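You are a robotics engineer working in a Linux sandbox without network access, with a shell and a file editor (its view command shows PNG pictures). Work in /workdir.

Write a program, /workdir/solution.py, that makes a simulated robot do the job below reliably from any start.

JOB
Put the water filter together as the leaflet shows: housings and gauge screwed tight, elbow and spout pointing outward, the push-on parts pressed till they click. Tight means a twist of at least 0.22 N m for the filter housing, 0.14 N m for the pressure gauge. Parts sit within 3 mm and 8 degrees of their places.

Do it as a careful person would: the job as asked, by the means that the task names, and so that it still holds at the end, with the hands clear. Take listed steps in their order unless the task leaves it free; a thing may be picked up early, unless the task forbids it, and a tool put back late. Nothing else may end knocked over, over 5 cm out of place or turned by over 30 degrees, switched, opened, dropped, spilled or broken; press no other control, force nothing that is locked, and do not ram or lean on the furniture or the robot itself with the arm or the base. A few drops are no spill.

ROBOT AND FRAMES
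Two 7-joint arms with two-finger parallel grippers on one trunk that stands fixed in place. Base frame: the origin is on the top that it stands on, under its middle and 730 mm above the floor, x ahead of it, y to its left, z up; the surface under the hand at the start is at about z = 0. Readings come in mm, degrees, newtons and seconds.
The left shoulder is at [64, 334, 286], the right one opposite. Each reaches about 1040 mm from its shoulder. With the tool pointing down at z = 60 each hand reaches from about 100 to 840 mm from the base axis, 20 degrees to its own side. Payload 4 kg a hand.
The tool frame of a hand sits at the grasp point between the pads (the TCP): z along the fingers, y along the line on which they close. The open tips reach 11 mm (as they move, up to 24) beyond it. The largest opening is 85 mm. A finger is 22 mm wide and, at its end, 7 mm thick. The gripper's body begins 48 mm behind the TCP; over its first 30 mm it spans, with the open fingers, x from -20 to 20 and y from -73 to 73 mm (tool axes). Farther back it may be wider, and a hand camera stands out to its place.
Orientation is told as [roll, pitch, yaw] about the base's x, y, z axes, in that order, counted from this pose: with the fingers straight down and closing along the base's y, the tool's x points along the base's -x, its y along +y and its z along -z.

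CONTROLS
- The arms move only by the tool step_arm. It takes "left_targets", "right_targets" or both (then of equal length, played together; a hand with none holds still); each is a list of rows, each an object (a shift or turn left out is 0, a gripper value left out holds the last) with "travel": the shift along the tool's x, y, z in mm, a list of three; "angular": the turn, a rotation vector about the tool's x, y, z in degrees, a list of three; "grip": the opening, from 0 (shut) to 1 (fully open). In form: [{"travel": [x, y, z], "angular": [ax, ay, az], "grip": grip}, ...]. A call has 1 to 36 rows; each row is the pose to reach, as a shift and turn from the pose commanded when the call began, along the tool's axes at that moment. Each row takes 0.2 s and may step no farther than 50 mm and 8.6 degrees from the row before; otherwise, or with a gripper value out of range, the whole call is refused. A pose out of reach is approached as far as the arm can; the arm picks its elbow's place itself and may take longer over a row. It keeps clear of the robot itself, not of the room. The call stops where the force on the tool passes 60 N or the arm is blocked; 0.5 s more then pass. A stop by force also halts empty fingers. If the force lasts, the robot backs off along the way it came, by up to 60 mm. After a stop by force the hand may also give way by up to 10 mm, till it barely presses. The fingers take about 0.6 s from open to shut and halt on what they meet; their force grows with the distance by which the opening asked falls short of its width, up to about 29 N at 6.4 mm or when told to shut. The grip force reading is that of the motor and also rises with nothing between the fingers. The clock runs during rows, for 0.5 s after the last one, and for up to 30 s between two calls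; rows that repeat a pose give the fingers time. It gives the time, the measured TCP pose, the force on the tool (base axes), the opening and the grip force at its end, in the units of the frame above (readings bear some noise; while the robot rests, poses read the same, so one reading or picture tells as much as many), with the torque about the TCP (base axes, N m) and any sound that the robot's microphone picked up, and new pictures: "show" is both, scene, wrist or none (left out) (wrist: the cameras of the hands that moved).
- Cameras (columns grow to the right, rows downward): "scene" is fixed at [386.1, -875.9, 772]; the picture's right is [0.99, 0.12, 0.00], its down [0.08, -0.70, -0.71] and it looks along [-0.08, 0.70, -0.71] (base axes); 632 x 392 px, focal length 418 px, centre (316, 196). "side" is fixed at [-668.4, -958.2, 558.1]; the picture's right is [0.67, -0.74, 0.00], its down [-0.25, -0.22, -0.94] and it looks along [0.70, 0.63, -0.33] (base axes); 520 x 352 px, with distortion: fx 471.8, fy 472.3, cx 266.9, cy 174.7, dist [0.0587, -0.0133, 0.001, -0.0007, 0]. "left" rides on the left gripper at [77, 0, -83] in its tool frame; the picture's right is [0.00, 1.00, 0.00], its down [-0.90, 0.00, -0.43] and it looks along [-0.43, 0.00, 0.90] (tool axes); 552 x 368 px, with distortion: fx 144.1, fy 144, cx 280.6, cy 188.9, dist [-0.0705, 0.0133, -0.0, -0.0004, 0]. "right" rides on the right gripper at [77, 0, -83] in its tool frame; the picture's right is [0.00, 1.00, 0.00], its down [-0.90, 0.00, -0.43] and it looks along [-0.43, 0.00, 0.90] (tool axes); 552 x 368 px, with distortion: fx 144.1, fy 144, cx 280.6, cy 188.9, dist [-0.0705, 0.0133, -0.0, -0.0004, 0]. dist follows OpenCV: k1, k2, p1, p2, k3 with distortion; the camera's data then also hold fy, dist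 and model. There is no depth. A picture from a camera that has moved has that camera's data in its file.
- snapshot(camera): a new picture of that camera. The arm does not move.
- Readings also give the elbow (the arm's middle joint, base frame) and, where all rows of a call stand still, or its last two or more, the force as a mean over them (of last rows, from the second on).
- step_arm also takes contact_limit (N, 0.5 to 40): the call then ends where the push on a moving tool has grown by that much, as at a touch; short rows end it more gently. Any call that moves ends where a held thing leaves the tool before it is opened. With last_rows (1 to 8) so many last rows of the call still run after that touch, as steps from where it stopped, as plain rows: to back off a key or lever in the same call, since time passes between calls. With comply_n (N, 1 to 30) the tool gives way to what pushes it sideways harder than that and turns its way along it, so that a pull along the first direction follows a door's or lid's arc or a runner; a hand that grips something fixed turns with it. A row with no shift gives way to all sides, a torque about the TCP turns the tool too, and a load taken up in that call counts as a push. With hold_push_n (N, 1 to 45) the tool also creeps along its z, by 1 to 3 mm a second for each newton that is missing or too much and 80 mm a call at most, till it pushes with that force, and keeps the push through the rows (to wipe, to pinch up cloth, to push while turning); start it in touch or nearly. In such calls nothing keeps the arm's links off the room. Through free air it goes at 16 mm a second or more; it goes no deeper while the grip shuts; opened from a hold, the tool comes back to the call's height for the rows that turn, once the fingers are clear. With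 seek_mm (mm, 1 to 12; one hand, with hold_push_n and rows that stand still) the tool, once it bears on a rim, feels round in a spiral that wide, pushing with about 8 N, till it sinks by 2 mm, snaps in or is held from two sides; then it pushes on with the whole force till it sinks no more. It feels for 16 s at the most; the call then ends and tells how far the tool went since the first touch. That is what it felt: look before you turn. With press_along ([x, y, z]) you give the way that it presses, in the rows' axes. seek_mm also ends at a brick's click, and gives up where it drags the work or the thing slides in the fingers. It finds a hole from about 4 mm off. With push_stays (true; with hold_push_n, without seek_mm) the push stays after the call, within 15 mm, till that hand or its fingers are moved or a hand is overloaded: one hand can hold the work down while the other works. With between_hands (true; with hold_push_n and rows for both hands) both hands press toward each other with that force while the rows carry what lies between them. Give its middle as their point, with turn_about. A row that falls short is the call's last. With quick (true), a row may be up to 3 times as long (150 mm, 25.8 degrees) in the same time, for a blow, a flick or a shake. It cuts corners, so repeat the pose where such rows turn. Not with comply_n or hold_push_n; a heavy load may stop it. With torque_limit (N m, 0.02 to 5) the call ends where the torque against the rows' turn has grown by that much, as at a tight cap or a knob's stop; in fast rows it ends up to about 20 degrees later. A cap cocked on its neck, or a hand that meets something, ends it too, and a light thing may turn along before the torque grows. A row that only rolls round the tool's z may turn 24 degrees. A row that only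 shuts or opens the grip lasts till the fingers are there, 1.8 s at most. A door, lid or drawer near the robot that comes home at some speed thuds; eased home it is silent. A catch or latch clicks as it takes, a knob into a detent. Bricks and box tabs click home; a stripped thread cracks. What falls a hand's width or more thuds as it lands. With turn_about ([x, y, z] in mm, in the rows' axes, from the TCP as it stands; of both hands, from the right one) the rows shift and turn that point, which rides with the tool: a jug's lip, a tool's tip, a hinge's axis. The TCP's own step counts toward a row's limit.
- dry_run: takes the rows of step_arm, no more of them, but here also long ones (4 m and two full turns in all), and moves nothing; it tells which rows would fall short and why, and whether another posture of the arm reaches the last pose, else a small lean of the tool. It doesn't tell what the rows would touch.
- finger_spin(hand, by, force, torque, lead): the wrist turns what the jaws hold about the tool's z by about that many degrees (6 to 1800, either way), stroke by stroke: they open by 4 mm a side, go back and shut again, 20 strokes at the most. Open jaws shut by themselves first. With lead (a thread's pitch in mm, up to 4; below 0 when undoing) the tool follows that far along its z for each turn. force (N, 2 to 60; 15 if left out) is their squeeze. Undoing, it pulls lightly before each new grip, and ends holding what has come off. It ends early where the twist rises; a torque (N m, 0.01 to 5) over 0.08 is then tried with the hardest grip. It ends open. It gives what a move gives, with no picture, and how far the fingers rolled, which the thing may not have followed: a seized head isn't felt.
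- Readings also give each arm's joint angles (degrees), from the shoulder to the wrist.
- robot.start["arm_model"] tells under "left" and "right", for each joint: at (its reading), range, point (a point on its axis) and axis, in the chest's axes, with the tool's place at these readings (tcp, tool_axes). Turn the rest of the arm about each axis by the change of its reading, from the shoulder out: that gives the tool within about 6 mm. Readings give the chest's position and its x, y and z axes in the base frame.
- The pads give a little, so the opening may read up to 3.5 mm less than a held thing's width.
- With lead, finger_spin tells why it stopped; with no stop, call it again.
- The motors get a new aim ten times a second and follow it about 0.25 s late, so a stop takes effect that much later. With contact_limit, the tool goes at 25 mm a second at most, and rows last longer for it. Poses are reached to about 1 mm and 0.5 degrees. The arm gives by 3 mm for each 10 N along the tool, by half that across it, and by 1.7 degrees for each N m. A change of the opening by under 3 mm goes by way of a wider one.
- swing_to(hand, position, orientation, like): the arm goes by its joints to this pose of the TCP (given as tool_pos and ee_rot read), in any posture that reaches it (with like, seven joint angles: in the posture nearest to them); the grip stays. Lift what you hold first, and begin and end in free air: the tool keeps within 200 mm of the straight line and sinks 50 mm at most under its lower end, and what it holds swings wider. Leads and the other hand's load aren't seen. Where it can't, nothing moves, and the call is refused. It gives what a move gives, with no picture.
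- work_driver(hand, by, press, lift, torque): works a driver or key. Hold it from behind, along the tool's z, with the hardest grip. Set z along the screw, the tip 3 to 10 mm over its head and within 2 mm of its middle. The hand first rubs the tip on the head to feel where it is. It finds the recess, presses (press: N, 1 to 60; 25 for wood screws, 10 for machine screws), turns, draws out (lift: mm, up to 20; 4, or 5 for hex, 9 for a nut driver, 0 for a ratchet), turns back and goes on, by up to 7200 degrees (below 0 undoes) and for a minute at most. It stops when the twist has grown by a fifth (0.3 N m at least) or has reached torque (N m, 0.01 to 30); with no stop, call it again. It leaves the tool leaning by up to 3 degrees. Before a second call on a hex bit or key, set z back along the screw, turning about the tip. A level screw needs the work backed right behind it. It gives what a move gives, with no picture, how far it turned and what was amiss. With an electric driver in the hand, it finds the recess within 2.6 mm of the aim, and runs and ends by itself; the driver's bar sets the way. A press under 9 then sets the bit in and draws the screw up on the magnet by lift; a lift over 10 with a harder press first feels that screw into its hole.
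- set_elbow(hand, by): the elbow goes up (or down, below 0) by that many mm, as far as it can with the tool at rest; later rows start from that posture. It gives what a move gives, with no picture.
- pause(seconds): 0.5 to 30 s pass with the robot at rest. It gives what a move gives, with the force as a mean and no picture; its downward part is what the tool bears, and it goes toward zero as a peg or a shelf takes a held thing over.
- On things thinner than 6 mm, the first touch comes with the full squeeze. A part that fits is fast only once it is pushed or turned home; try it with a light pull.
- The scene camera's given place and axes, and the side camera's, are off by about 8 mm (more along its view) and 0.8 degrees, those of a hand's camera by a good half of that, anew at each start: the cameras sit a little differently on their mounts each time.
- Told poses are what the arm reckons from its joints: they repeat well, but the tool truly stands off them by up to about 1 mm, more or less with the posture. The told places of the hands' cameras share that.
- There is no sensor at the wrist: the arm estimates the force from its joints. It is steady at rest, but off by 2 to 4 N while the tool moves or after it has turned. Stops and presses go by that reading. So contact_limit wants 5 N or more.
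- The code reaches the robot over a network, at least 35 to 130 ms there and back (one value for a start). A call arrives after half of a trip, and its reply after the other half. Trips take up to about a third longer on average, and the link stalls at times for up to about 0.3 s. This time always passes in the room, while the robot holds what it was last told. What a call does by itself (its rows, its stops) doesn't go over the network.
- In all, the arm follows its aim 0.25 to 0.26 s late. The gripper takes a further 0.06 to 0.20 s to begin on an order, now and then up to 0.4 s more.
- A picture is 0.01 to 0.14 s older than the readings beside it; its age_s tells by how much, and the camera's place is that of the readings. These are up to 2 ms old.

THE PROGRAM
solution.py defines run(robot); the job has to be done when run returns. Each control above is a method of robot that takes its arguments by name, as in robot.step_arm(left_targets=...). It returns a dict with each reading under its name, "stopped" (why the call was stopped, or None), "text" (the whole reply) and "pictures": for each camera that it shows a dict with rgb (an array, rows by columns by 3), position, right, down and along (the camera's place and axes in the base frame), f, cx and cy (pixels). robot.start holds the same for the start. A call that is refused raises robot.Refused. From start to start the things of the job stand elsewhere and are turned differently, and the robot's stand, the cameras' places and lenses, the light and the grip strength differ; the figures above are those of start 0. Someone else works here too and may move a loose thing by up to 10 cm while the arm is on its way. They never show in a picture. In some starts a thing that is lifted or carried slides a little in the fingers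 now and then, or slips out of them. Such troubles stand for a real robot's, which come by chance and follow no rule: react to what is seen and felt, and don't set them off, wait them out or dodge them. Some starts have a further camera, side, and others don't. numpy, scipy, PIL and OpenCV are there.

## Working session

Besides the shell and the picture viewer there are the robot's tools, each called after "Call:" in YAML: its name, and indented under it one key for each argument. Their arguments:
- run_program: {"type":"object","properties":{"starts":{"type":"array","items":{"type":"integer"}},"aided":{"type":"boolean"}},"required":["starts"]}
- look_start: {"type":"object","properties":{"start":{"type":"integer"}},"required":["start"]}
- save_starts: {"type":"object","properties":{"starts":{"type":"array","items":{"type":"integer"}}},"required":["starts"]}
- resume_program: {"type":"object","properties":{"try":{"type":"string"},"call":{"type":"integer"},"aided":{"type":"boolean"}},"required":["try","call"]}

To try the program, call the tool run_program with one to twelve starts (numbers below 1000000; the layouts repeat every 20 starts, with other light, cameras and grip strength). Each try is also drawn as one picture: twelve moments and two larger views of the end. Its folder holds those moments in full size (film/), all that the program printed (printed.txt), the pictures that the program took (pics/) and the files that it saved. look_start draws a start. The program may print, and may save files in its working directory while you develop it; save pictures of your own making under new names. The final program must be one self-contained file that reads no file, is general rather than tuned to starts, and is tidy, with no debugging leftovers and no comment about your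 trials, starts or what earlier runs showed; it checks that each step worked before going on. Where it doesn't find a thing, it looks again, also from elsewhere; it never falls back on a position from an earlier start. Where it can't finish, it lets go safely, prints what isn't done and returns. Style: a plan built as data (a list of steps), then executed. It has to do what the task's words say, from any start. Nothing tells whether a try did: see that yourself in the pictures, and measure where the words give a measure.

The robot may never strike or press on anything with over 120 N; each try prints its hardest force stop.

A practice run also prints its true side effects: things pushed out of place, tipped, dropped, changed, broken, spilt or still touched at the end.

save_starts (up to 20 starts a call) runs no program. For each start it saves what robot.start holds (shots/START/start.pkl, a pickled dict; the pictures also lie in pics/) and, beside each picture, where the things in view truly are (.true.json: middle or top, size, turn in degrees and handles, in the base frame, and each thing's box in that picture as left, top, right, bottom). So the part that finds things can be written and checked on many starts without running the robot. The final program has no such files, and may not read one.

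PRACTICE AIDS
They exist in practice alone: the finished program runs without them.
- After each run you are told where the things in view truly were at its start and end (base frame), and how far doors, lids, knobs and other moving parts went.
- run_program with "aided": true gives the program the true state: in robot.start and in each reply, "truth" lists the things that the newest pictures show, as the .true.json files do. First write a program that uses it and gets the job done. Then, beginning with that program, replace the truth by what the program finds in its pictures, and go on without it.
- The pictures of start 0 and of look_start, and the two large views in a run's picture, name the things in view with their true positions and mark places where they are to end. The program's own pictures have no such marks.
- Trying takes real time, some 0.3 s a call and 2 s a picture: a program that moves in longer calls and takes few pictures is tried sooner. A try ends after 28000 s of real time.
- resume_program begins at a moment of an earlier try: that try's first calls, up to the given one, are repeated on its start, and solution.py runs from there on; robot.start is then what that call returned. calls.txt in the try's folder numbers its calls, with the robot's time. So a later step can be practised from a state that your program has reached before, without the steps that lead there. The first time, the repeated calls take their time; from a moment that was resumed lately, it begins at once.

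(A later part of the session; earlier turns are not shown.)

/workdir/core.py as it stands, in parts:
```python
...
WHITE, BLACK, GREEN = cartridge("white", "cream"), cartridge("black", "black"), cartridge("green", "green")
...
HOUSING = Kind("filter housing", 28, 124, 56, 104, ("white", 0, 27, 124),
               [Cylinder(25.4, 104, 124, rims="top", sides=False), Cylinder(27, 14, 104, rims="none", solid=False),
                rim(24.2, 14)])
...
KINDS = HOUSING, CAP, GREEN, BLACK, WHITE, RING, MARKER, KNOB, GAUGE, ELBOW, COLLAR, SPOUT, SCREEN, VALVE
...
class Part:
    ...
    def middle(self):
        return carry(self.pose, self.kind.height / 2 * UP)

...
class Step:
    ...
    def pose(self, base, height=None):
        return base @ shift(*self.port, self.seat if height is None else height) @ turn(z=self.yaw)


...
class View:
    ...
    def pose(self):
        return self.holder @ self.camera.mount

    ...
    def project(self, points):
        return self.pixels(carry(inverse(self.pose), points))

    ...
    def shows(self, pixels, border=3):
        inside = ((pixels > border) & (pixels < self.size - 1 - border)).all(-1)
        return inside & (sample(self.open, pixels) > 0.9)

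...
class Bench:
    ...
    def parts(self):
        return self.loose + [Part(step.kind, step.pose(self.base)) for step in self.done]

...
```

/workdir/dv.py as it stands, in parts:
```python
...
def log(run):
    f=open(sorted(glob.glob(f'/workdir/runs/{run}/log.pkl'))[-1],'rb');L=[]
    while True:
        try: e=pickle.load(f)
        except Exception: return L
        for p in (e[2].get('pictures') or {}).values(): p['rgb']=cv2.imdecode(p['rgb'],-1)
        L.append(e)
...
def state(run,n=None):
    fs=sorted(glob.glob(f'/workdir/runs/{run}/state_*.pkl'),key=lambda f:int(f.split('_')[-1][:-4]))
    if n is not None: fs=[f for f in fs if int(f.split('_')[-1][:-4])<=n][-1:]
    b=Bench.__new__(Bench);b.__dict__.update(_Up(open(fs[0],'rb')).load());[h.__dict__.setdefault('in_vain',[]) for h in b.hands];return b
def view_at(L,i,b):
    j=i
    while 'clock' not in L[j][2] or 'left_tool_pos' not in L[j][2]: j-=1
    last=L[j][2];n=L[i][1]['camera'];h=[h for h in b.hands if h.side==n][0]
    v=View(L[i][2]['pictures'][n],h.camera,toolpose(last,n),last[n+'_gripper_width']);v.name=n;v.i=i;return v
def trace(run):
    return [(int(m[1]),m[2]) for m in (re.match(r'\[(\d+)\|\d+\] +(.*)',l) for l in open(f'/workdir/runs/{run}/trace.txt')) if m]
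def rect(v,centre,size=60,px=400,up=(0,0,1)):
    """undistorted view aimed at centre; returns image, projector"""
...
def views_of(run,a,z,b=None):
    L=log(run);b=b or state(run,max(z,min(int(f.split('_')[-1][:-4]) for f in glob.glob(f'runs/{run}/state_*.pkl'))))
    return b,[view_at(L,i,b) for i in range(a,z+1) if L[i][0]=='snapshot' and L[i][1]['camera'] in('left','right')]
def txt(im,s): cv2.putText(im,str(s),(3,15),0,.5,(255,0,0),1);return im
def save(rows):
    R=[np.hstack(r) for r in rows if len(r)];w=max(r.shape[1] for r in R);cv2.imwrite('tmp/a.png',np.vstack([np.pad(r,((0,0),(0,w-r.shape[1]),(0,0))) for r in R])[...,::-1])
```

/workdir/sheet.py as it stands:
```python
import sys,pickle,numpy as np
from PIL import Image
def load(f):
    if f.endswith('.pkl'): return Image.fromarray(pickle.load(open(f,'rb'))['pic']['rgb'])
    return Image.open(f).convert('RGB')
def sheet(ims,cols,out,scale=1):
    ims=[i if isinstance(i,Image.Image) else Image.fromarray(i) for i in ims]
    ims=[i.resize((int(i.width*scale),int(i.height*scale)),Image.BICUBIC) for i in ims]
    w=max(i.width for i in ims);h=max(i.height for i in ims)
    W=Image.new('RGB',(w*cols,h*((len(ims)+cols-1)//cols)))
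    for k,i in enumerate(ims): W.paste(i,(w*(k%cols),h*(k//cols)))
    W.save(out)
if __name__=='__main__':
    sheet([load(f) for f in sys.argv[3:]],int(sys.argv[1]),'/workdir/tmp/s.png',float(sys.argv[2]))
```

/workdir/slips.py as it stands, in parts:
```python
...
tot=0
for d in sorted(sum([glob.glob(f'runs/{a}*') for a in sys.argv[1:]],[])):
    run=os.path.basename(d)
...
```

```bash
cd /workdir && cat > cases.py <<'EOF'
from dv import *
CASES=[('72',HOUSING,740,878),('50',HOUSING,500,639),('48',HOUSING,630,780),('65',HOUSING,537,671),('46',HOUSING,625,771),('69',HOUSING,620,756),('79',HOUSING,600,737),('62',HOUSING,569,596),
('48',WHITE,163,283),('46',WHITE,246,364),('58',WHITE,237,330),('71',WHITE,124,236),('79',WHITE,174,303),('58',GREEN,418,513)]
def lying_truth(L,name,a,z):
    out=None
    for e in L[a+3:z]:
        for t in e[2].get('truth') or []:
            if t['name']==name and (t['tilt']>5): out=t
    return out
if __name__=='__main__':
  rows=[];row=[]
  for s,k,a,z in CASES:
    run='034_start'+s;L=log(run);t=lying_truth(L,k.name,a,z);print(s,k.name,{x:t[x] for x in t if x not in('name','box','size')} if t else None)
    b,V=views_of(run,a,z);c=np.array(t['centre'])
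    V=[v for v in V if v.shows(v.project(c[None]))[0]];V.sort(key=lambda v:np.linalg.norm(v.pose[:3,3]-c))
    for v in V[:2]: row.append(txt(rect(v,c,220,260)[0],f'{s} {v.i} {np.linalg.norm(v.pose[:3,3]-c):.0f}'))
    if len(row)>=6: rows.append(row);row=[]
  save(rows+[row])
EOF
python3 cases.py
```

```text
72 filter housing {'centre': [281.0, -7.0, 28.0], 'yaw': -114.0, 'tilt': 90, 'foot_top_z': [-1.0, 57.0]}
50 filter housing {'centre': [364.0, -354.0, 28.0], 'yaw': -115.0, 'tilt': 90, 'foot_top_z': [-10.0, 66.0]}
48 filter housing {'centre': [449.0, -10.0, 62.0], 'yaw': 85.0, 'tilt': 180, 'foot_top_z': [0.0, 124.0]}
65 filter housing {'centre': [176.0, -199.0, 28.0], 'yaw': -1.0, 'tilt': 90, 'foot_top_z': [-9.0, 65.0]}
46 filter housing {'centre': [77.0, 108.0, 28.0], 'yaw': 5.0, 'tilt': 90, 'foot_top_z': [-2.0, 58.0]}
69 filter housing {'centre': [411.0, -121.0, 27.0], 'yaw': 40.0, 'tilt': 90, 'foot_top_z': [-5.0, 60.0]}
79 filter housing {'centre': [446.0, -80.0, 28.0], 'yaw': 22.0, 'tilt': 90, 'foot_top_z': [-10.0, 66.0]}
62 filter housing {'centre': [86.0, -258.0, 27.0], 'yaw': 75.0, 'tilt': 90, 'foot_top_z': [-7.0, 62.0]}
48 white cartridge {'centre': [375.0, 140.0, 33.0], 'yaw': -112.0, 'tilt': 70, 'foot_top_z': [-5.0, 71.0]}
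46 white cartridge {'centre': [561.0, 444.0, 20.0], 'yaw': -30.0, 'tilt': 89, 'foot_top_z': [-5.0, 46.0]}
58 white cartridge {'centre': [320.0, 119.0, 18.0], 'yaw': 101.0, 'tilt': 90, 'foot_top_z': [-8.0, 44.0]}
71 white cartridge {'centre': [390.0, 336.0, 18.0], 'yaw': -91.0, 'tilt': 90, 'foot_top_z': [-5.0, 41.0]}
79 white cartridge {'centre': [279.0, 448.0, 30.0], 'yaw': -89.0, 'tilt': 75, 'foot_top_z': [-3.0, 63.0]}
58 green cartridge {'centre': [345.0, 639.0, 18.0], 'yaw': 55.0, 'tilt': 90, 'foot_top_z': [-3.0, 39.0]}
```

View /workdir/tmp/a.png

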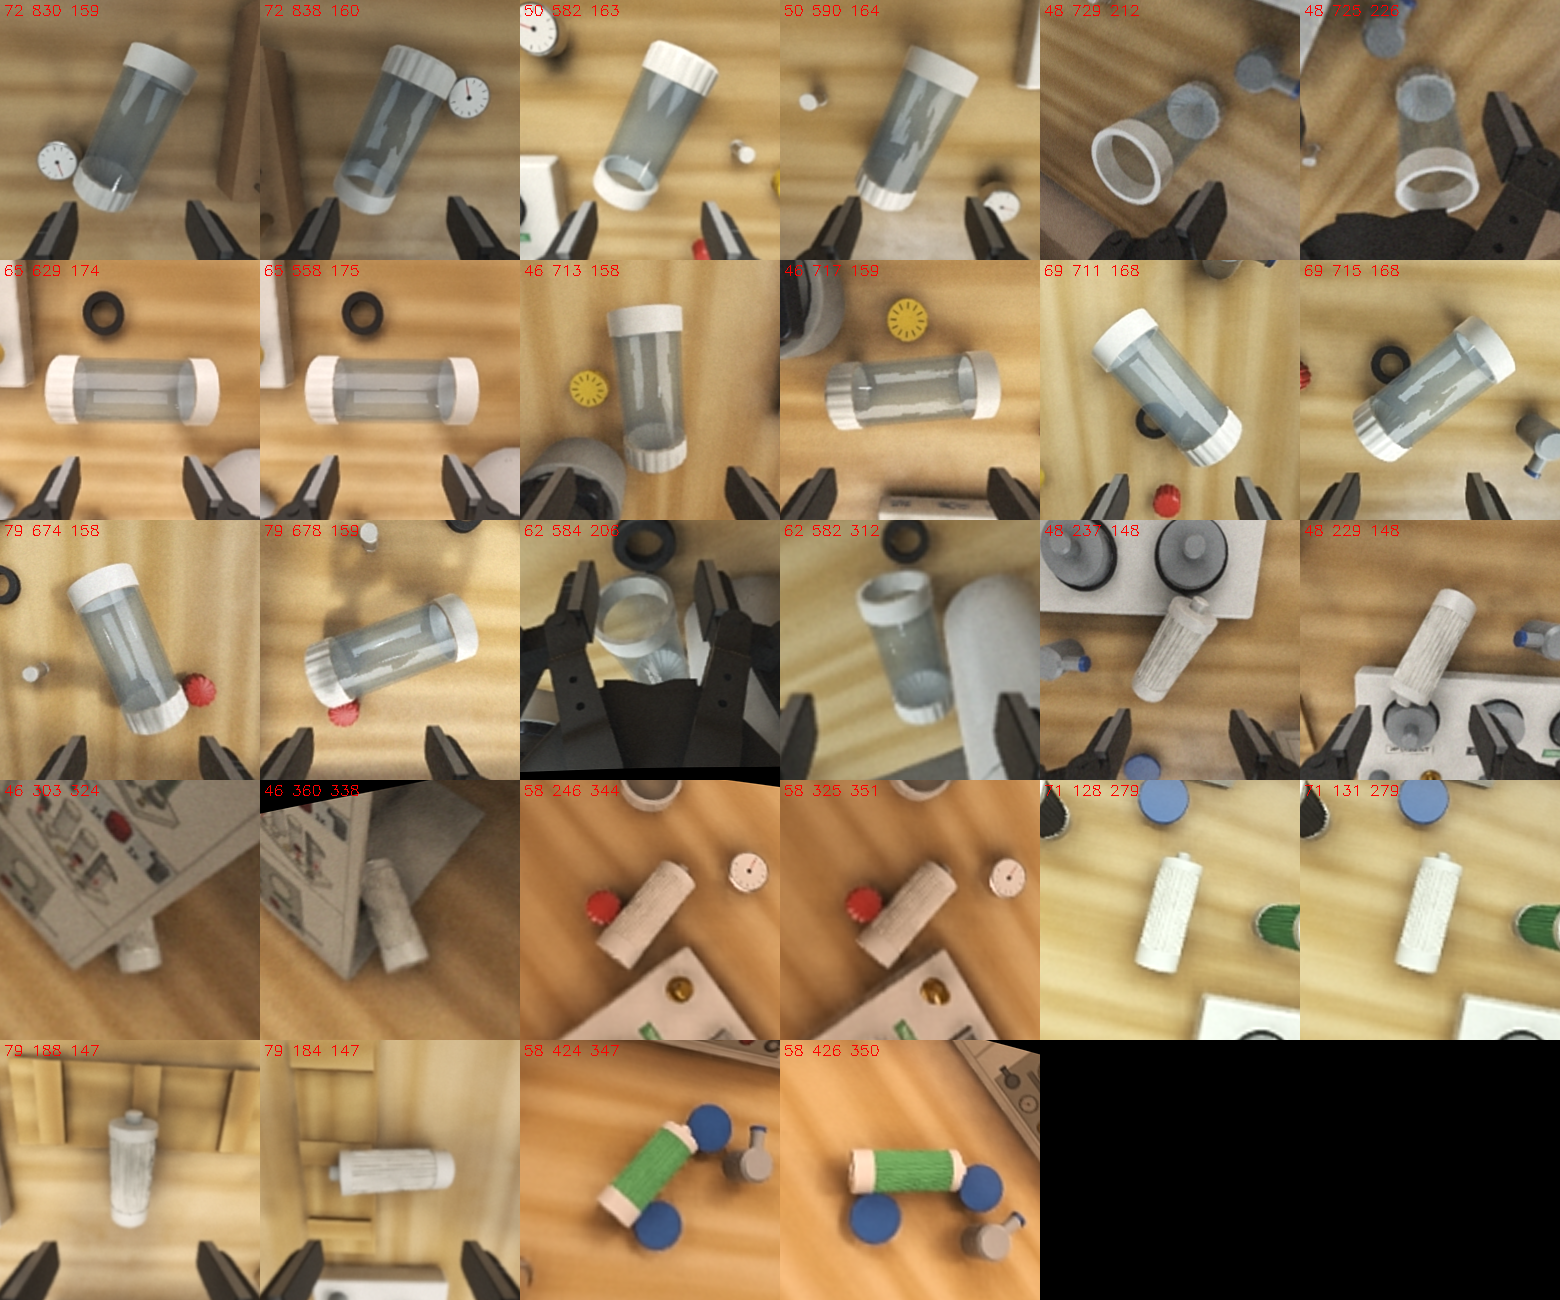

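```bash
cd /workdir && cat src/30_vision.py src/40_table.py; grep -n "^def \|^class " src/10_geometry.py
```

```text
# ---------------------------------------------------------------- pictures

OPPONENT = np.array([[0.33, 0.34, 0.33], [1, -1, 0], [0.5, 0.5, -1]], np.float32)


class Camera:
    """What is learnt about one camera: its place on its mount and its colour cast."""

    def __init__(self, picture, holder=np.eye(4)):
        told = shift(*picture["position"])
        axes = np.array([picture["right"], picture["down"], picture["along"]]).T
        told[:3, :3] = Rotation.from_matrix(axes).as_matrix()
        self.mount = inverse(holder) @ told
        self.white = self.wood = None


class View:
    """One picture.  For a hand's camera, holder is the tool's pose and width its opening."""

    def __init__(self, picture, camera, holder=np.eye(4), width=None):
        self.camera, self.holder = camera, holder
        self.rgb = np.asarray(picture["rgb"])
        self.image = self.rgb.astype(np.float32) @ OPPONENT.T
        self.focal = np.array([picture["f"], picture.get("fy", picture["f"])])
        self.centre = np.array([picture["cx"], picture["cy"]])
        self.distortion = np.array(picture.get("dist", np.zeros(5)), float)
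        self.size = np.array(self.rgb.shape[1::-1])
        self.open = self.open_pixels(width)
        self.memory = {}

    @property
    def pose(self):
        return self.holder @ self.camera.mount

    def pixels(self, local):
        """Pixels of points given in the camera's frame; those behind it land outside."""
        xy = np.clip(local[..., :2] / np.maximum(local[..., 2:], 1e-3), -4, 4)
        x, y = xy[..., 0], xy[..., 1]
        k1, k2, p1, p2, k3 = self.distortion
        r = x * x + y * y
        gain = 1 + r * (k1 + r * (k2 + r * k3))
        gain = np.where(r > 2, np.maximum(gain, 0.8), gain)
        bent = np.stack([x * gain + 2 * p1 * x * y + p2 * (r + 2 * x * x),
                         y * gain + p1 * (r + 2 * y * y) + 2 * p2 * x * y], -1)
        return bent * self.focal + self.centre

    def project(self, points):
        return self.pixels(carry(inverse(self.pose), points))

    def rays(self, pixels):
        """Unit rays through pixels, in the camera's frame."""
        lens = np.array([[self.focal[0], 0, self.centre[0]], [0, self.focal[1], self.centre[1]], [0, 0, 1]])
        flat = cv2.undistortPoints(np.asarray(pixels, float).reshape(-1, 1, 2), lens, self.distortion)
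        return unit(np.c_[flat[:, 0], np.ones(len(flat))])

    def open_pixels(self, width):
        """1 where the camera's own gripper is not in the way."""
        if width is None:
            return np.ones(self.rgb.shape[:2], np.float32)
        grid = lattice(np.arange(0.5, self.size[0], 2), np.arange(0.5, self.size[1], 2))
        mount = self.camera.mount
        covered = hidden(gripper_blocks(width), mount[:3, 3], carry(mount, 400 * self.rays(grid)))
        covered = ndimage.binary_dilation(covered.reshape(grid.shape[:2]).T)
        return cv2.resize(1 - covered.astype(np.float32), tuple(map(int, self.size)))

    def shows(self, pixels, border=3):
        inside = ((pixels > border) & (pixels < self.size - 1 - border)).all(-1)
        return inside & (sample(self.open, pixels) > 0.9)

    def tones(self):
        """Per pixel, as logarithms: brightness, red over green, green over blue."""
        r, g, b = np.log(cv2.GaussianBlur(self.rgb.astype(np.float32), (0, 0), 0.5) + 12).transpose(2, 0, 1)
        return np.dstack([(r + g) / 2, r - g, g - b])


def sample(image, pixels, how=cv2.INTER_LINEAR):
    grid = np.clip(pixels, -99, 9999).astype(np.float32)
    if grid.ndim == 2:
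        return cv2.remap(image, grid[None], None, how)[0]
    return cv2.remap(image, grid, None, how)


# ---------------------------------------------------------------- fitting models to edges

def find_edges(view, local, tangents, reach):
    """For model points in the camera's frame: the nearest strong edge across each, its normal and weight."""
    at = view.pixels(local)
    along = unit(view.pixels(local + 0.2 * tangents) - at)
    normal = np.c_[-along[:, 1], along[:, 0]]
    steps = np.arange(-reach - 1, reach + 1.01, 0.25)
    lines = at[:, None] + steps[:, None] * normal[:, None]
    profile = sum(w * sample(view.image, lines + k * along[:, None], cv2.INTER_CUBIC)
                  for k, w in ((-1, 0.25), (0, 0.5), (1, 0.25)))
    slope = np.linalg.norm(profile[:, 6:] - profile[:, :-6], axis=2) / 1.5
    before, here, after, steps = slope[:, :-2], slope[:, 1:-1], slope[:, 2:], steps[4:-4]
    peak = (here >= before) & (here > after) & (here > 4)
    best = np.arange(len(at)), np.argmax(peak * np.sqrt(here) * np.exp(-(steps / reach) ** 2), 1)
    fine = (before[best] - after[best]) / (before[best] - 2 * here[best] + after[best] - 1e-6)
    offset = steps[best[1]] + 0.125 * np.clip(fine, -2, 2)
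    return at + offset[:, None] * normal, normal, peak[best] * np.minimum(here[best] / 20, 1)


def visible_outline(view, shapes, in_camera, others):
    """The edge points that a view can show; others are (shapes, pose) that may stand in the way."""
    points, tangents = outline(shapes, inverse(in_camera)[:3, 3])
    seen = view.shows(view.pixels(carry(in_camera, points)))
    in_room = carry(view.pose @ in_camera, points)
    for other, pose in others:
        seen &= ~hidden(other, view.pose[:3, 3], in_room, pose)
    return points[seen], tangents[seen]


def share_in_sight(view, shapes, pose, others=()):
    in_camera = inverse(view.pose) @ pose
    whole = len(outline(shapes, inverse(in_camera)[:3, 3])[0])
    return len(visible_outline(view, shapes, in_camera, others)[0]) / max(whole, 1)


def align(views, shapes, placed, spread, reaches, others=(), start=None):
    """Finds the numbers p for which the model, at placed(p, view) in each camera's frame, lies on edges.

    spread tells how far each number may be from 0.  Returns p and the share of the outline that edges bear out.
    """
    spread = np.asarray(spread, float)
    free = np.flatnonzero(spread)
    p = np.zeros(len(spread)) if start is None else np.array(start, float)
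    for reach in reaches:
        errors, slopes, weights = [], [], []
        for view in views:
            now = placed(p, view)
            points, tangents = visible_outline(view, shapes, now, others)
            if len(points) < 5:
                continue
            found, normal, weight = find_edges(view, carry(now, points), tangents @ now[:3, :3].T, reach)
            poses = [now] + [placed(p + 0.02 * np.eye(len(p))[i], view) for i in free]
            off = ((view.pixels(np.array([carry(pose, points) for pose in poses])) - found) * normal).sum(2)
            errors.append(off[0])
            slopes.append((off[1:] - off[0]).T / 0.02)
            weights.append(weight)
        if not errors:
            return p, 0.0
        errors, slopes, weights = np.concatenate(errors), np.vstack(slopes), np.concatenate(weights)
        step, prior = np.zeros(len(free)), spread[free] ** -2
        for k in range(10):
            w = 0.3 * weights / (max(0.4, 0.5 * reach * 0.7 ** k) ** 2 + (errors + slopes @ step) ** 2)
            step = -np.linalg.solve(slopes.T @ (slopes * w[:, None]) + np.diag(prior),
                                    slopes.T @ (w * errors) + prior * p[free])
        p[free] += step
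    return p, float(np.mean(np.sqrt(weights) * np.exp(-((errors + slopes @ step) / 0.9) ** 2)))


def fit(views, shapes, pose, spread, reaches=(4, 3, 2, 2), others=()):
    """Refines a pose; spread holds the play along and about the model's own axes."""
    p, support = align(views, shapes, lambda p, view: inverse(view.pose) @ pose @ nudge(p), spread, reaches, others)
    return pose @ nudge(p), support


def base_pattern(yaw, cell):
    """The base from above, in the tones of View.tones with white at 0."""
    span = np.arange(-168, 169, cell)
    x, y, _ = np.moveaxis(carry(turn(z=-yaw), lattice(span, span, [0])[:, :, 0]), 2, 0)
    pattern = np.full(x.shape + (3,), (-0.4, 0.25, 0.45), np.float32)
    pattern[(abs(x) < 140) & (abs(y) < 75)] = 0
    spots = [(s, 24, (-0.5, -0.04, -0.04)) for s in STATIONS]
    spots += [(INLET, 12, (-0.8, 0, 0)), (FLOW, 12, (-0.6, 0, 0))]
    spots += [(PRESSURE, 12, (-0.6, 0.25, 0.8)), (OUTLET, 12, (-0.6, 0.25, 0.8))]
    for (u, v), radius, tone in spots:
        pattern[np.hypot(x - u, y - v) < radius] = tone
    for u, tone in ((0, (-0.9, 0, 0)), (85, (-0.5, -0.4, 0.3))):
        pattern[(abs(x - u) < 25) & (abs(y + 7) < 6)] = tone
    used = (abs(x) < 152) & (abs(y) < 87)
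    return cv2.GaussianBlur(pattern, (0, 0), 1), used.astype(np.float32)


def spot_base(view, near=None, cell=5):
    """The pose at which a view shows the base, and how well its edges bear that out."""
    if near is None:
        spans, yaws = (np.arange(-250, 1050, cell), np.arange(-1150, 1150, cell)), range(0, 360, 6)
    else:
        spans, yaws = near[:2, 3:] + np.arange(-240, 241, cell), heading(near) + np.arange(-45, 46, 3)
    grid = lattice(*spans, [PLATE + 3])[:, :, 0]
    pixels = view.project(grid)
    shown = view.shows(pixels)
    if not shown.any():
        return near, 0
    above = cv2.GaussianBlur(sample(view.tones(), pixels), (0, 0), 1)
    above[~shown] = np.median(above[shown], 0)
    gain = np.float32([1, 2, 1.5])
    above = (above - above.mean((0, 1))) * gain
    guesses, fits = [], []
    for yaw in yaws:
        pattern, used = base_pattern(yaw, cell)
        pattern = (pattern - pattern[used > 0].mean(0)) * used[..., None] * gain
        match = sum(cv2.filter2D(above[..., k], -1, pattern[..., k]) for k in range(3))
        power = cv2.filter2D((above ** 2).sum(2), -1, used)
        power -= (cv2.filter2D(above, -1, used) ** 2).sum(2) / used.sum()
        match /= np.sqrt(np.maximum(power, 0) + 0.03 * used.sum())
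        at = np.unravel_index(match.argmax(), match.shape)
        guesses.append((match[at], *grid[at][:2], yaw))
    for _, x, y, yaw in sorted(guesses)[-4:]:
        pose, support = fit([view], BASE, shift(x, y) @ turn(z=yaw), (15, 15, 8, 1, 1, 5), (5, 4, 3, 2, 2))
        fits.append((pose, support * np.sqrt(share_in_sight(view, BASE, pose))))
    return max(fits, key=lambda found: found[1])


def find_base(views):
    """The base's pose in the view that shows it best, or None."""
    pose, support = max(map(spot_base, views), key=lambda found: found[1])
    return upright(pose) if support > 0.36 else None


def calibrate(camera, views, base):
    """Corrects a camera's mount from its views of the base; returns the base's pose and the edges' support."""
    def placed(p, view):
        return inverse(view.pose @ nudge(p[:6])) @ base @ nudge(p[6:])

    def misfit(p):
        corners = lattice((-140, 140), (-75, 75), [PLATE])
        gaps = [carry(placed(p, view), corners) - carry(inverse(view.pose) @ pose, corners)
                for view, pose, support in spotted if support > 0.36]
        return np.r_[np.ravel(gaps), p / np.maximum(spread, 0.01)]

    spread = (6, 6, 6, 0.6, 0.6, 0.6, 20, 20, 0, 0, 0, 5)
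    spotted = [(view, *spot_base(view, base)) for view in views]
    p, support = align(views, BASE, placed, spread, (4, 3, 2, 2), start=optimize.least_squares(misfit, np.zeros(12)).x)
    camera.mount = camera.mount @ nudge(p[:6])
    return base @ nudge(p[6:]), support


# ---------------------------------------------------------------- the table

def learn_colours(views, base):
    """Takes a camera's white from the base's plate and its wood colour from the table around it."""
    def tones_at(points):
        seen = [(view, view.project(carry(base, points))) for view in views]
        return np.vstack([sample(view.tones(), pixels)[view.shows(pixels)] for view, pixels in seen])

    camera = views[0].camera
    plate = tones_at(lattice(range(-125, 126, 5), range(-60, 61, 5), [PLATE]).reshape(-1, 3))
    around = lattice(range(-260, 261, 8), range(-200, 201, 8), [0]).reshape(-1, 3)
    camera.white = np.median(plate[plate[:, 0] >= np.percentile(plate[:, 0], 40)], 0)
    camera.wood = np.median(tones_at(around[(abs(around[:, :2]) > (160, 95)).any(1)]), 0) - camera.white


def bare_wood(view):
    """1 where a picture shows the table's wood."""
    colour, wood = (view.tones() - view.camera.white)[..., 1:], view.camera.wood[1:]
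    along, across = colour @ wood / (wood @ wood), colour @ (-wood[1], wood[0]) / (wood @ wood)
    return cv2.medianBlur(((along > 0.5) & (along < 1.7) & (abs(across) < 0.25)).astype(np.float32), 5)


class Table:
    """A map of the table that tells for each cell how high a thing on it may be."""
    CELL, UNKNOWN = 10, 200

    def __init__(self):
        self.grid = lattice(range(-350, 1050, self.CELL), range(-1300, 1300, self.CELL), [0])[:, :, 0]
        self.heights = np.full(self.grid.shape[:2], self.UNKNOWN, np.float32)

    def at(self, layer, points):
        """The values of a map layer under points."""
        cells = np.round((points[..., :2] - self.grid[0, 0, :2]) / self.CELL).astype(int)
        cells = np.clip(cells, 0, np.array(layer.shape) - 1)
        return layer[cells[..., 0], cells[..., 1]]

    def distance(self, point):
        return np.linalg.norm(self.grid[..., :2] - point[:2], axis=2)

    def clearance(self, shapes):
        return clearance(shapes, self.grid.reshape(-1, 3)).reshape(self.heights.shape)

    def hull(self, points):
        """True for the cells that lie between some points."""
        cells = np.round((np.array(points)[:, 1::-1] - self.grid[0, 0, 1::-1]) / self.CELL).astype(np.int32)
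        return cv2.fillConvexPoly(np.zeros(self.heights.shape, np.uint8), cv2.convexHull(cells), 1) > 0

    def sight(self, view, height, steepness):
        """1 where a view shows the cells from well above, fading to 0 at that slope of its rays."""
        points = self.grid + height * UP
        ray = view.pose[:3, 3] - points
        slope = np.hypot(ray[..., 0], ray[..., 1]) / np.maximum(ray[..., 2], 1)
        return view.shows(view.project(points)) * np.clip(2 * (steepness - slope), 0, 1)

    def take_in(self, view):
        """The air is free wherever the wood shows through it."""
        wood = bare_wood(view)
        for height in range(0, self.UNKNOWN, 25):
            free = (sample(wood, view.project(self.grid + height * UP)) > 0.9) & (self.sight(view, height, 2) > 0)
            self.heights[free] = np.minimum(self.heights[free], height)

    def margin(self):
        """How far each cell lies inside the open table; small things on it don't count."""
        patches, _ = ndimage.label(ndimage.binary_opening(self.heights == 0, np.ones((3, 3))))
        top = patches == 1 + np.bincount(patches.ravel(), minlength=2)[1:].argmax()
        top = ndimage.binary_fill_holes(ndimage.binary_closing(top, iterations=3))
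        return ndimage.distance_transform_edt(top) * self.CELL


24:def shift(x=0.0, y=0.0, z=0.0):
30:def turn(x=0.0, y=0.0, z=0.0):
37:def nudge(six):
41:def inverse(pose):
45:def carry(pose, points):
49:def unit(vectors):
53:def wrap(angle, period=360):
57:def heading(pose):
61:def tilt(pose):
65:def upright(pose):
70:def rotation_vector(pose):
74:def angle_between(a, b):
78:def apart(a, b):
83:def lattice(*axes):
87:def circle(count):
101:class Cylinder:
134:class Block:
160:class Hoop:
174:def rim(radius, height, place=np.eye(4)):
179:def hidden(shapes, eye, points, pose=np.eye(4)):
188:def clearance(shapes, points):
197:def outline(shapes, eye):
214:def tip_reach(width):
219:def gripper_blocks(width):
241:def hand_points(width):
```

```bash
cd /workdir && for c in "71 124" "65 537" "58 418" "79 174"; do set -- $c; echo == $1; awk -F'[][|]' "\$2>=$2" runs/034_start$1/trace.txt | grep -v follow | head -7 | cut -c1-140; done; python3 - <<'EOF'
from cases import *
for s,k,a,z in CASES[:2]+CASES[3:4]+CASES[10:12]+CASES[13:]:
    L=log('034_start'+s);o=[];c=0
    for e in L[a:z]:
        c=e[2].get('clock',c)
        for t in e[2].get('truth') or []:
            if t['name']==k.name and t['tilt']>5: o.append((round(c),*map(int,t['centre'][:2]),int(t['yaw'])))
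    print(s,o[::max(len(o)//6,1)])
EOF
```

```text
== 71
[124|253] DROP white cartridge [310.3 353.9 172.1] [-0.8 -2.9 40. ]
[127|257] TROUBLE the white cartridge is not in the fingers
[131|257]  guess 1 [('0.00', 368, 346, 49, 0)]
[133|267]  look [ 300.1  379.7  264.  -134.9]
[133|267]  guess 2 [('0.10', 533, 324, 49, 0), ('0.03', 368, 339, 49, 0), ('0.01', 347, 337, 49, 0)]
[136|285]  look [109.8 100.3 264.6  45. ]
[136|285]  guess 3 [('0.10', 533, 324, 49, 0), ('0.03', 368, 339, 49, 0), ('0.01', 347, 337, 49, 0)]
== 65
[537|1069] TROUBLE the filter housing is not in the fingers
[541|1069]  guess 1 [('0.60', 176, -199, 28, 90), ('0.21', 189, -204, 28, 90), ('0.08', 231, -133, 62, 0)]
[558|1116]  guess 3 [('0.31', 176, -202, 28, 92), ('0.02', 109, -262, 62, 0)]
[558|1116]  guess 4 [('0.39', 176, -203, 28, 90), ('0.05', 139, -260, 28, 90)]
[561|1122]  look [ 309.8 -239.7  273.2    0.1]
[561|1122]  guess 5 [('0.39', 176, -203, 28, 90), ('0.06', 499, 42, 62, 0), ('0.05', 139, -260, 28, 90)]
[564|1135]  look [  80.1 -140.1  272.8  179.9]
== 58
[418|923] TROUBLE the green cartridge is not in the fingers
[422|923]  guess 1 []
[424|931]  look [249.9 729.7 264.2  -0. ]
[424|931]  guess 2 [('0.00', 438, 477, 49, 0), ('0.00', 386, 477, 49, 0)]
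[426|938]  look [190.  600.1 264.5  45. ]
[426|938]  guess 3 [('0.00', 368, 462, 49, 0), ('0.00', 121, 404, 49, 0), ('0.00', 386, 477, 49, 0)]
[429|950]  look [530.4 389.5 263.7 135.1]
== 79
[174|308] DROP white cartridge [318.5 451.8 218.4] [-0.6 -2.9 40. ]
[177|312] TROUBLE the white cartridge is not in the fingers
[181|312]  guess 1 [('0.31', 281, 447, 18, 90), ('0.08', 277, 453, 49, 0), ('0.07', 556, 337, 49, 0)]
[192|344]  guess 3 [('0.18', 294, 448, 27, 105), ('0.00', 229, 362, 49, 0)]
[192|344]  guess 4 [('0.18', 296, 447, 18, 90), ('0.07', 556, 337, 49, 0), ('0.07', 529, 430, 49, 0)]
[195|351]  look [ 290.1  339.6  264.5 -135.2]
[195|351]  guess 5 [('0.18', 296, 447, 18, 90), ('0.07', 556, 337, 49, 0), ('0.07', 530, 429, 49, 0)]
72 [(1346, 281, -7, -114), (1385, 281, -7, -114), (1421, 281, -7, -114), (1456, 281, -7, -114), (1520, 281, -7, -114), (1595, 281, -7, -114)]
50 [(986, 364, -354, -115), (1021, 364, -354, -115), (1071, 364, -354, -115), (1120, 364, -354, -115), (1175, 364, -354, -115), (1248, 364, -354, -115), (1326, 364, -354, -115)]
65 [(1069, 176, -199, -1), (1120, 176, -199, -1), (1197, 176, -199, -1), (1266, 176, -199, -1), (1324, 176, -199, -1), (1395, 176, -199, -1), (1478, 176, -199, -1)]
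58 [(424, 320, 127, 102), (464, 320, 119, 101), (524, 320, 119, 101), (584, 320, 119, 101), (634, 320, 119, 101), (696, 320, 119, 101), (756, 320, 119, 101)]
71 [(254, 390, 336, -91), (305, 390, 336, -91), (360, 390, 336, -91), (431, 390, 336, -91), (496, 390, 336, -91), (558, 390, 336, -91), (639, 390, 336, -91)]
58 [(923, 345, 639, 55), (970, 345, 639, 55), (1052, 345, 639, 55), (1113, 345, 639, 55), (1171, 345, 639, 55), (1250, 345, 639, 55), (1334, 345, 639, 55)]
```

```bash
cd /workdir && cat > mkcases.py <<'EOF'
from dv import *
import os
out=[]
for d in sorted(sum([glob.glob(f'runs/{a}*') for a in sys.argv[2:]],[])):
    run=os.path.basename(d);T=trace(run);L=None
    for i,(n,s) in enumerate(T):
        if 'not in the fingers' not in s: continue
        L=L or log(run);name=s.split('the ')[1].split(' is')[0];k=[k for k in KINDS if k.name==name][0]
        z,res=next(((m,t) for m,t in T[i:] if t.startswith('SEARCH '+name)),(None,None))
        if z is None: continue
        b=state(run,n);V=[view_at(L,j,b) for j in range(n+4,z+1) if L[j][0]=='snapshot' and L[j][1]['camera']!='scene']
        same=[p for p in b.loose if p.kind is k]
        ch=[t for m,t in T[:i] if t.startswith('CHOOSE')];first=[t for m,t in T[:i] if t.startswith('CHOOSE') and t.split()[1]==ch[-1].split()[1]][0]
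        xy=np.array(eval(first[first.index('('):first.index(')')+1])[:2])
        if same: b.loose.remove(min(same,key=lambda p:np.linalg.norm(p.middle()[:2]-xy)))
        tr=None
        for e in L[n+1:z+1]:
            for t in e[2].get('truth') or []:
                if t['name']==name and all(np.linalg.norm(p.middle()-t['centre'])>15 for p in b.parts() if p.kind is k): tr=t
        for v in V: v.image=None
        out.append(dict(run=run,n=n,z=z,k=KINDS.index(k),loose=[(KINDS.index(p.kind),p.pose) for p in b.loose],V=V,t=tr))
        print(len(out)-1,run[9:],n,len(V),tr and (*map(int,tr['centre']),tr['tilt']),res[7:].replace(f"'{name.split()[-1]}', ",''))
pickle.dump(out,open(sys.argv[1],'wb'))
EOF
python3 mkcases.py tmp/cases.pkl 034
```

```text
0 44 148 4 (652, -551, 18, 90) black cartridge 4 [(653, -550, 18, 90)]
1 44 405 15 (1521, 822, -702, 90) filter housing 15 []
2 44 906 4 None month marker 4 [(172, 28, 7, 180)]
3 44 1083 4 (345, 171, 13, 90) inlet elbow 4 [(347, 163, 15, 90)]
4 46 249 15 (561, 444, 20, 89) white cartridge 15 []
5 46 628 17 (77, 108, 28, 90) filter housing 17 []
6 46 1086 2 None valve knob 2 [(88, -258, 14, 90)]
7 46 1314 4 (423, 277, 13, 90) inlet elbow 4 [(422, 269, 15, 90)]
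8 46 1424 4 None spout 4 [(438, 492, 11, 91)]
9 48 166 17 (375, 140, 33, 70) white cartridge 17 []
10 48 596 4 (-20, -142, 28, 90) filter housing 4 [(-20, -141, 28, 90)]
11 48 630 4 (22, -164, 28, 90) filter housing 4 [(26, -162, 28, 90)]
12 48 858 4 (538, -82, 7, 90) inlet screen 4 [(539, -82, 7, 90)]
13 48 1197 4 None month marker 4 [(204, -112, 7, 180)]
14 50 183 4 (400, 399, 18, 90) black cartridge 4 [(401, 399, 18, 90)]
15 50 384 17 (364, -354, 28, 90) filter housing 17 []
16 50 657 3 (154, -189, 4, 0) spout collar 3 [(154, -189, 4, 0)]
17 50 934 5 None valve knob 5 [(270, -685, 14, 90)]
18 50 1075 4 None spout 4 [(208, 449, 11, 91)]
19 58 240 15 (320, 119, 18, 90) white cartridge 15 []
20 58 372 4 (216, 597, 18, 90) green cartridge 4 [(216, 597, 18, 90)]
21 58 418 15 (345, 639, 18, 90) green cartridge 15 []
22 58 687 4 (419, 758, 28, 90) filter housing 4 [(419, 758, 28, 91)]
23 58 963 12 (132, 419, 7, 90) inlet screen 12 [(134, 419, 7, 90)]
24 62 56 4 (226, 547, 19, 0) sealing ring 4 [(227, 547, 19, 0)]
25 62 219 4 (307, 474, 18, 90) green cartridge 4 [(308, 473, 18, 90)]
26 62 527 4 (-19, -165, 28, 90) filter housing 4 [(-19, -165, 28, 90)]
27 62 569 1 (86, -258, 27, 90) filter housing 1 [(86, -259, 28, 90)]
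28 62 731 15 (428, -270, 14, 180) pressure gauge 15 []
29 63 195 4 (175, -128, 19, 93) green cartridge 4 [(175, -128, 20, 93)]
30 63 336 4 (333, 180, 8, 0) centering cap 4 [(334, 179, 8, 0)]
31 63 519 1 (-6, -459, 28, 90) filter housing 1 [(-2, -459, 28, 90)]
32 63 1115 4 None month marker 4 [(211, -574, 7, 0)]
33 65 166 2 (51, 185, 18, 90) white cartridge 2 [(52, 184, 18, 90)]
34 65 537 17 (176, -199, 28, 90) filter housing 17 []
35 65 840 4 None pressure gauge 4 [(2, -161, 14, 0)]
36 65 1048 4 None valve knob 4 [(491, -192, 9, 0)]
37 69 275 4 (358, 410, 18, 90) white cartridge 4 [(358, 411, 18, 90)]
38 69 496 17 (411, -121, 27, 90) filter housing 17 []
39 69 1246 4 None month marker 4 [(220, -173, 7, 0)]
40 69 1298 4 (475, -14, 13, 90) inlet elbow 4 [(472, -7, 15, 90)]
41 71 127 15 (390, 336, 18, 90) white cartridge 15 []
42 71 317 4 (418, 603, 8, 0) centering cap 4 [(418, 603, 8, 0)]
43 71 460 4 (333, -64, 62, 0) filter housing 4 [(333, -64, 62, 0)]
44 71 898 4 None month marker 4 [(515, 28, 7, 0)]
45 72 329 4 (230, 849, 19, 0) sealing ring 4 [(230, 849, 19, 0)]
46 72 410 3 (415, 902, 18, 90) black cartridge 3 [(415, 901, 18, 90)]
47 72 679 17 (281, -7, 28, 90) filter housing 17 []
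48 72 1277 4 None spout 4 [(133, 920, 11, 91)]
49 79 177 17 (279, 448, 30, 75) white cartridge 17 []
50 79 410 4 (510, 325, 8, 0) centering cap 4 [(510, 326, 8, 0)]
51 79 461 19 (446, -80, 28, 90) filter housing 19 []
52 79 760 4 (322, -19, 4, 0) spout collar 4 [(322, -19, 4, 0)]
```

```bash
cd /workdir && cat ed.py; sed -n 101,249p src/10_geometry.py
```

```text
import re
def sub(f,a,b):
    f='/workdir/src/'+f;s=open(f).read();assert s.count(a)==1,(f,s.count(a),a[:60]);open(f,'w').write(s.replace(a,b))
def fn(f,name,new):
    """replace a function or method"""
    f='/workdir/src/'+f;s=open(f).read()
    m=re.search(r'^( *)def '+name+r'\(.*\n(?:(?:\1 +.*)?\n)*',s,re.M);assert m,name
    tail=re.search(r'\n*$',m[0])[0]
    open(f,'w').write(s[:m.start()]+(new.strip('\n')+tail if new else '')+s[m.end():])
class Cylinder:
    def __init__(self, radius, bottom, top, place=np.eye(4), rims="both", sides=True, solid=True):
        self.radius, self.bottom, self.top = radius, bottom, top
        self.place, self.sides, self.solid = place, sides, solid
        self.rims = {"both": (bottom, top), "top": (top,), "bottom": (bottom,), "none": ()}[rims]

    def edges(self, eye):
        ring, along = circle(int(12 + 1.5 * self.radius))
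        points = [ring * self.radius + z * UP for z in self.rims]
        tangents = [along] * len(points)
        if self.sides:
            towards = np.arctan2(eye[1], eye[0])
            aside = np.arccos(self.radius / max(np.hypot(*eye[:2]), self.radius))
            heights = np.linspace(self.bottom, self.top, int(4 + (self.top - self.bottom) / 5))[1:-1]
            for a in (towards - aside, towards + aside):
                points.append(lattice([self.radius * np.cos(a)], [self.radius * np.sin(a)], heights)[0, 0])
                tangents.append(np.tile(UP, (len(heights), 1)))
        return np.vstack(points), np.vstack(tangents)

    def hides(self, eye, points):
        ray = points - eye + 1e-9
        a, b = (ray[:, :2] ** 2).sum(1), ray[:, :2] @ eye[:2]
        square = b * b - a * (eye[:2] @ eye[:2] - (self.radius - SKIN) ** 2)
        root = np.sqrt(np.maximum(square, 0))
        ends = (np.array([[self.bottom + SKIN], [self.top - SKIN]]) - eye[2]) / ray[:, 2]
        enter = np.maximum((-b - root) / a, ends.min(0))
        leave = np.minimum((-b + root) / a, ends.max(0))
        return (enter < leave) & (enter < 1) & (leave > 0)

    def gaps(self, points):
        return np.hypot(points[:, 0], points[:, 1]) - self.radius, points[:, 2] - self.top


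class Block:
    def __init__(self, low, high, place=np.eye(4), top_only=False, solid=True):
        self.low, self.high = np.array(low, float), np.array(high, float)
        self.place, self.solid = place, solid
        points, tangents = [], []
        for axis in range(2 if top_only else 3):
            spans = [(0, 1), (0, 1), (1,) if top_only else (0, 1)]
            spans[axis] = np.linspace(0.1, 0.9, int(4 + (high[axis] - low[axis]) / 9))
            points.append(self.low + lattice(*spans).reshape(-1, 3) * (self.high - self.low))
            tangents.append(np.tile(np.eye(3)[axis], (len(points[-1]), 1)))
        self.lines = np.vstack(points), np.vstack(tangents)

    def edges(self, eye):
        return self.lines

    def hides(self, eye, points):
        ray = points - eye + 1e-9
        ends = np.stack([(self.low + SKIN - eye) / ray, (self.high - SKIN - eye) / ray])
        enter, leave = ends.min(0).max(1), ends.max(0).min(1)
        return (enter < leave) & (enter < 1) & (leave > 0)

    def gaps(self, points):
        beyond = np.maximum(np.maximum(self.low - points, points - self.high), 0)
        return np.hypot(beyond[:, 0], beyond[:, 1]), points[:, 2] - self.high[2]


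class Hoop:
    """A ring of round cord."""
    place, solid = np.eye(4), False

    def __init__(self, radius, cord):
        self.radius, self.cord = radius, cord

    def edges(self, eye):
        ring, along = circle(48)
        core = ring * self.radius + self.cord * UP
        aside = self.cord * unit(np.cross(along, core - eye))
        return np.vstack([core + aside, core - aside]), np.vstack([along, along])


def rim(radius, height, place=np.eye(4)):
    """A circle drawn on a level face."""
    return Cylinder(radius, height - 1, height, place, "top", sides=False, solid=False)


def hidden(shapes, eye, points, pose=np.eye(4)):
    behind = np.zeros(len(points), bool)
    for shape in shapes:
        if shape.solid:
            back = inverse(pose @ shape.place)
            behind |= shape.hides(carry(back, eye), carry(back, points))
    return behind


def clearance(shapes, points):
    """How far each point is from the nearest of some standing shapes."""
    nearest = np.full(len(points), 999.0)
    for shape in shapes:
        gaps = shape.gaps(carry(inverse(shape.place), points))
        nearest = np.minimum(nearest, np.hypot(*np.maximum(gaps, 0)))
    return nearest


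def outline(shapes, eye):
    """The visible edge points of a model and their tangents, all in the model's frame."""
    points, tangents = [], []
    for shape in shapes:
        p, t = shape.edges(carry(inverse(shape.place), eye))
        points.append(carry(shape.place, p))
        tangents.append(t @ shape.place[:3, :3].T)
    points, tangents = np.vstack(points), np.vstack(tangents)
    seen = ~hidden(shapes, eye, points)
    return points[seen], tangents[seen]


# ---------------------------------------------------------------- the gripper

FINGERS_DOWN = np.diag([-1.0, 1.0, -1.0, 1.0])


def tip_reach(width):
    """How far the finger tips reach beyond the TCP at this opening."""
    return np.sqrt(57 ** 2 - (width / 2 - 5) ** 2) - 32.5


def gripper_blocks(width):
    tip, half = tip_reach(width), width / 2
    blocks = [Block((-20, -40, -100), (20, 40, -48))]
    for side in (turn(), turn(z=180)):
        blocks += [Block((-11, half, tip - 38), (11, half + 7.5, tip), side),
                   Block((-8, half + 7, tip - 38), (8, half + 14, tip - 6), side),
                   Block((-17, half - 2, tip - 54), (17, half + 34, tip - 38), side),
                   Block((-19.5, max(half - 16, 0), -52), (19.5, 47 + 0.31 * width, tip - 54), side),
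                   Block((-15, 20, -90), (15, 62 + 0.12 * width, -52), side)]
    return blocks


WRIST_BLOCKS = [Block((-55, -15, -118), (-28, 15, -82)),     # box on the back
                Block((64, -14, -114), (101, 14, -82)),      # hand camera
                Block((30, -45, -175), (86, 45, -135)),      # sensor head
                Block((-42, -42, -300), (42, 42, -200)),     # wrist
                Block((-38, -16, -200), (38, 16, -100)),     # the round body, as three blocks
                Block((-16, -38, -200), (16, 38, -100)),
                Block((-28, -28, -200), (28, 28, -100))]


@lru_cache
def hand_points(width):
    """Points on the edges and undersides of the hand, in the tool's frame."""
    points = []
    for block in gripper_blocks(width) + WRIST_BLOCKS:
        spans = [np.linspace(a, b, int((b - a) / 8) + 2) for a, b in zip(block.low[:2], block.high[:2])]
        points.append(carry(block.place, np.vstack([block.lines[0], lattice(*spans, block.high[2:]).reshape(-1, 3)])))
    return np.vstack(points)
```

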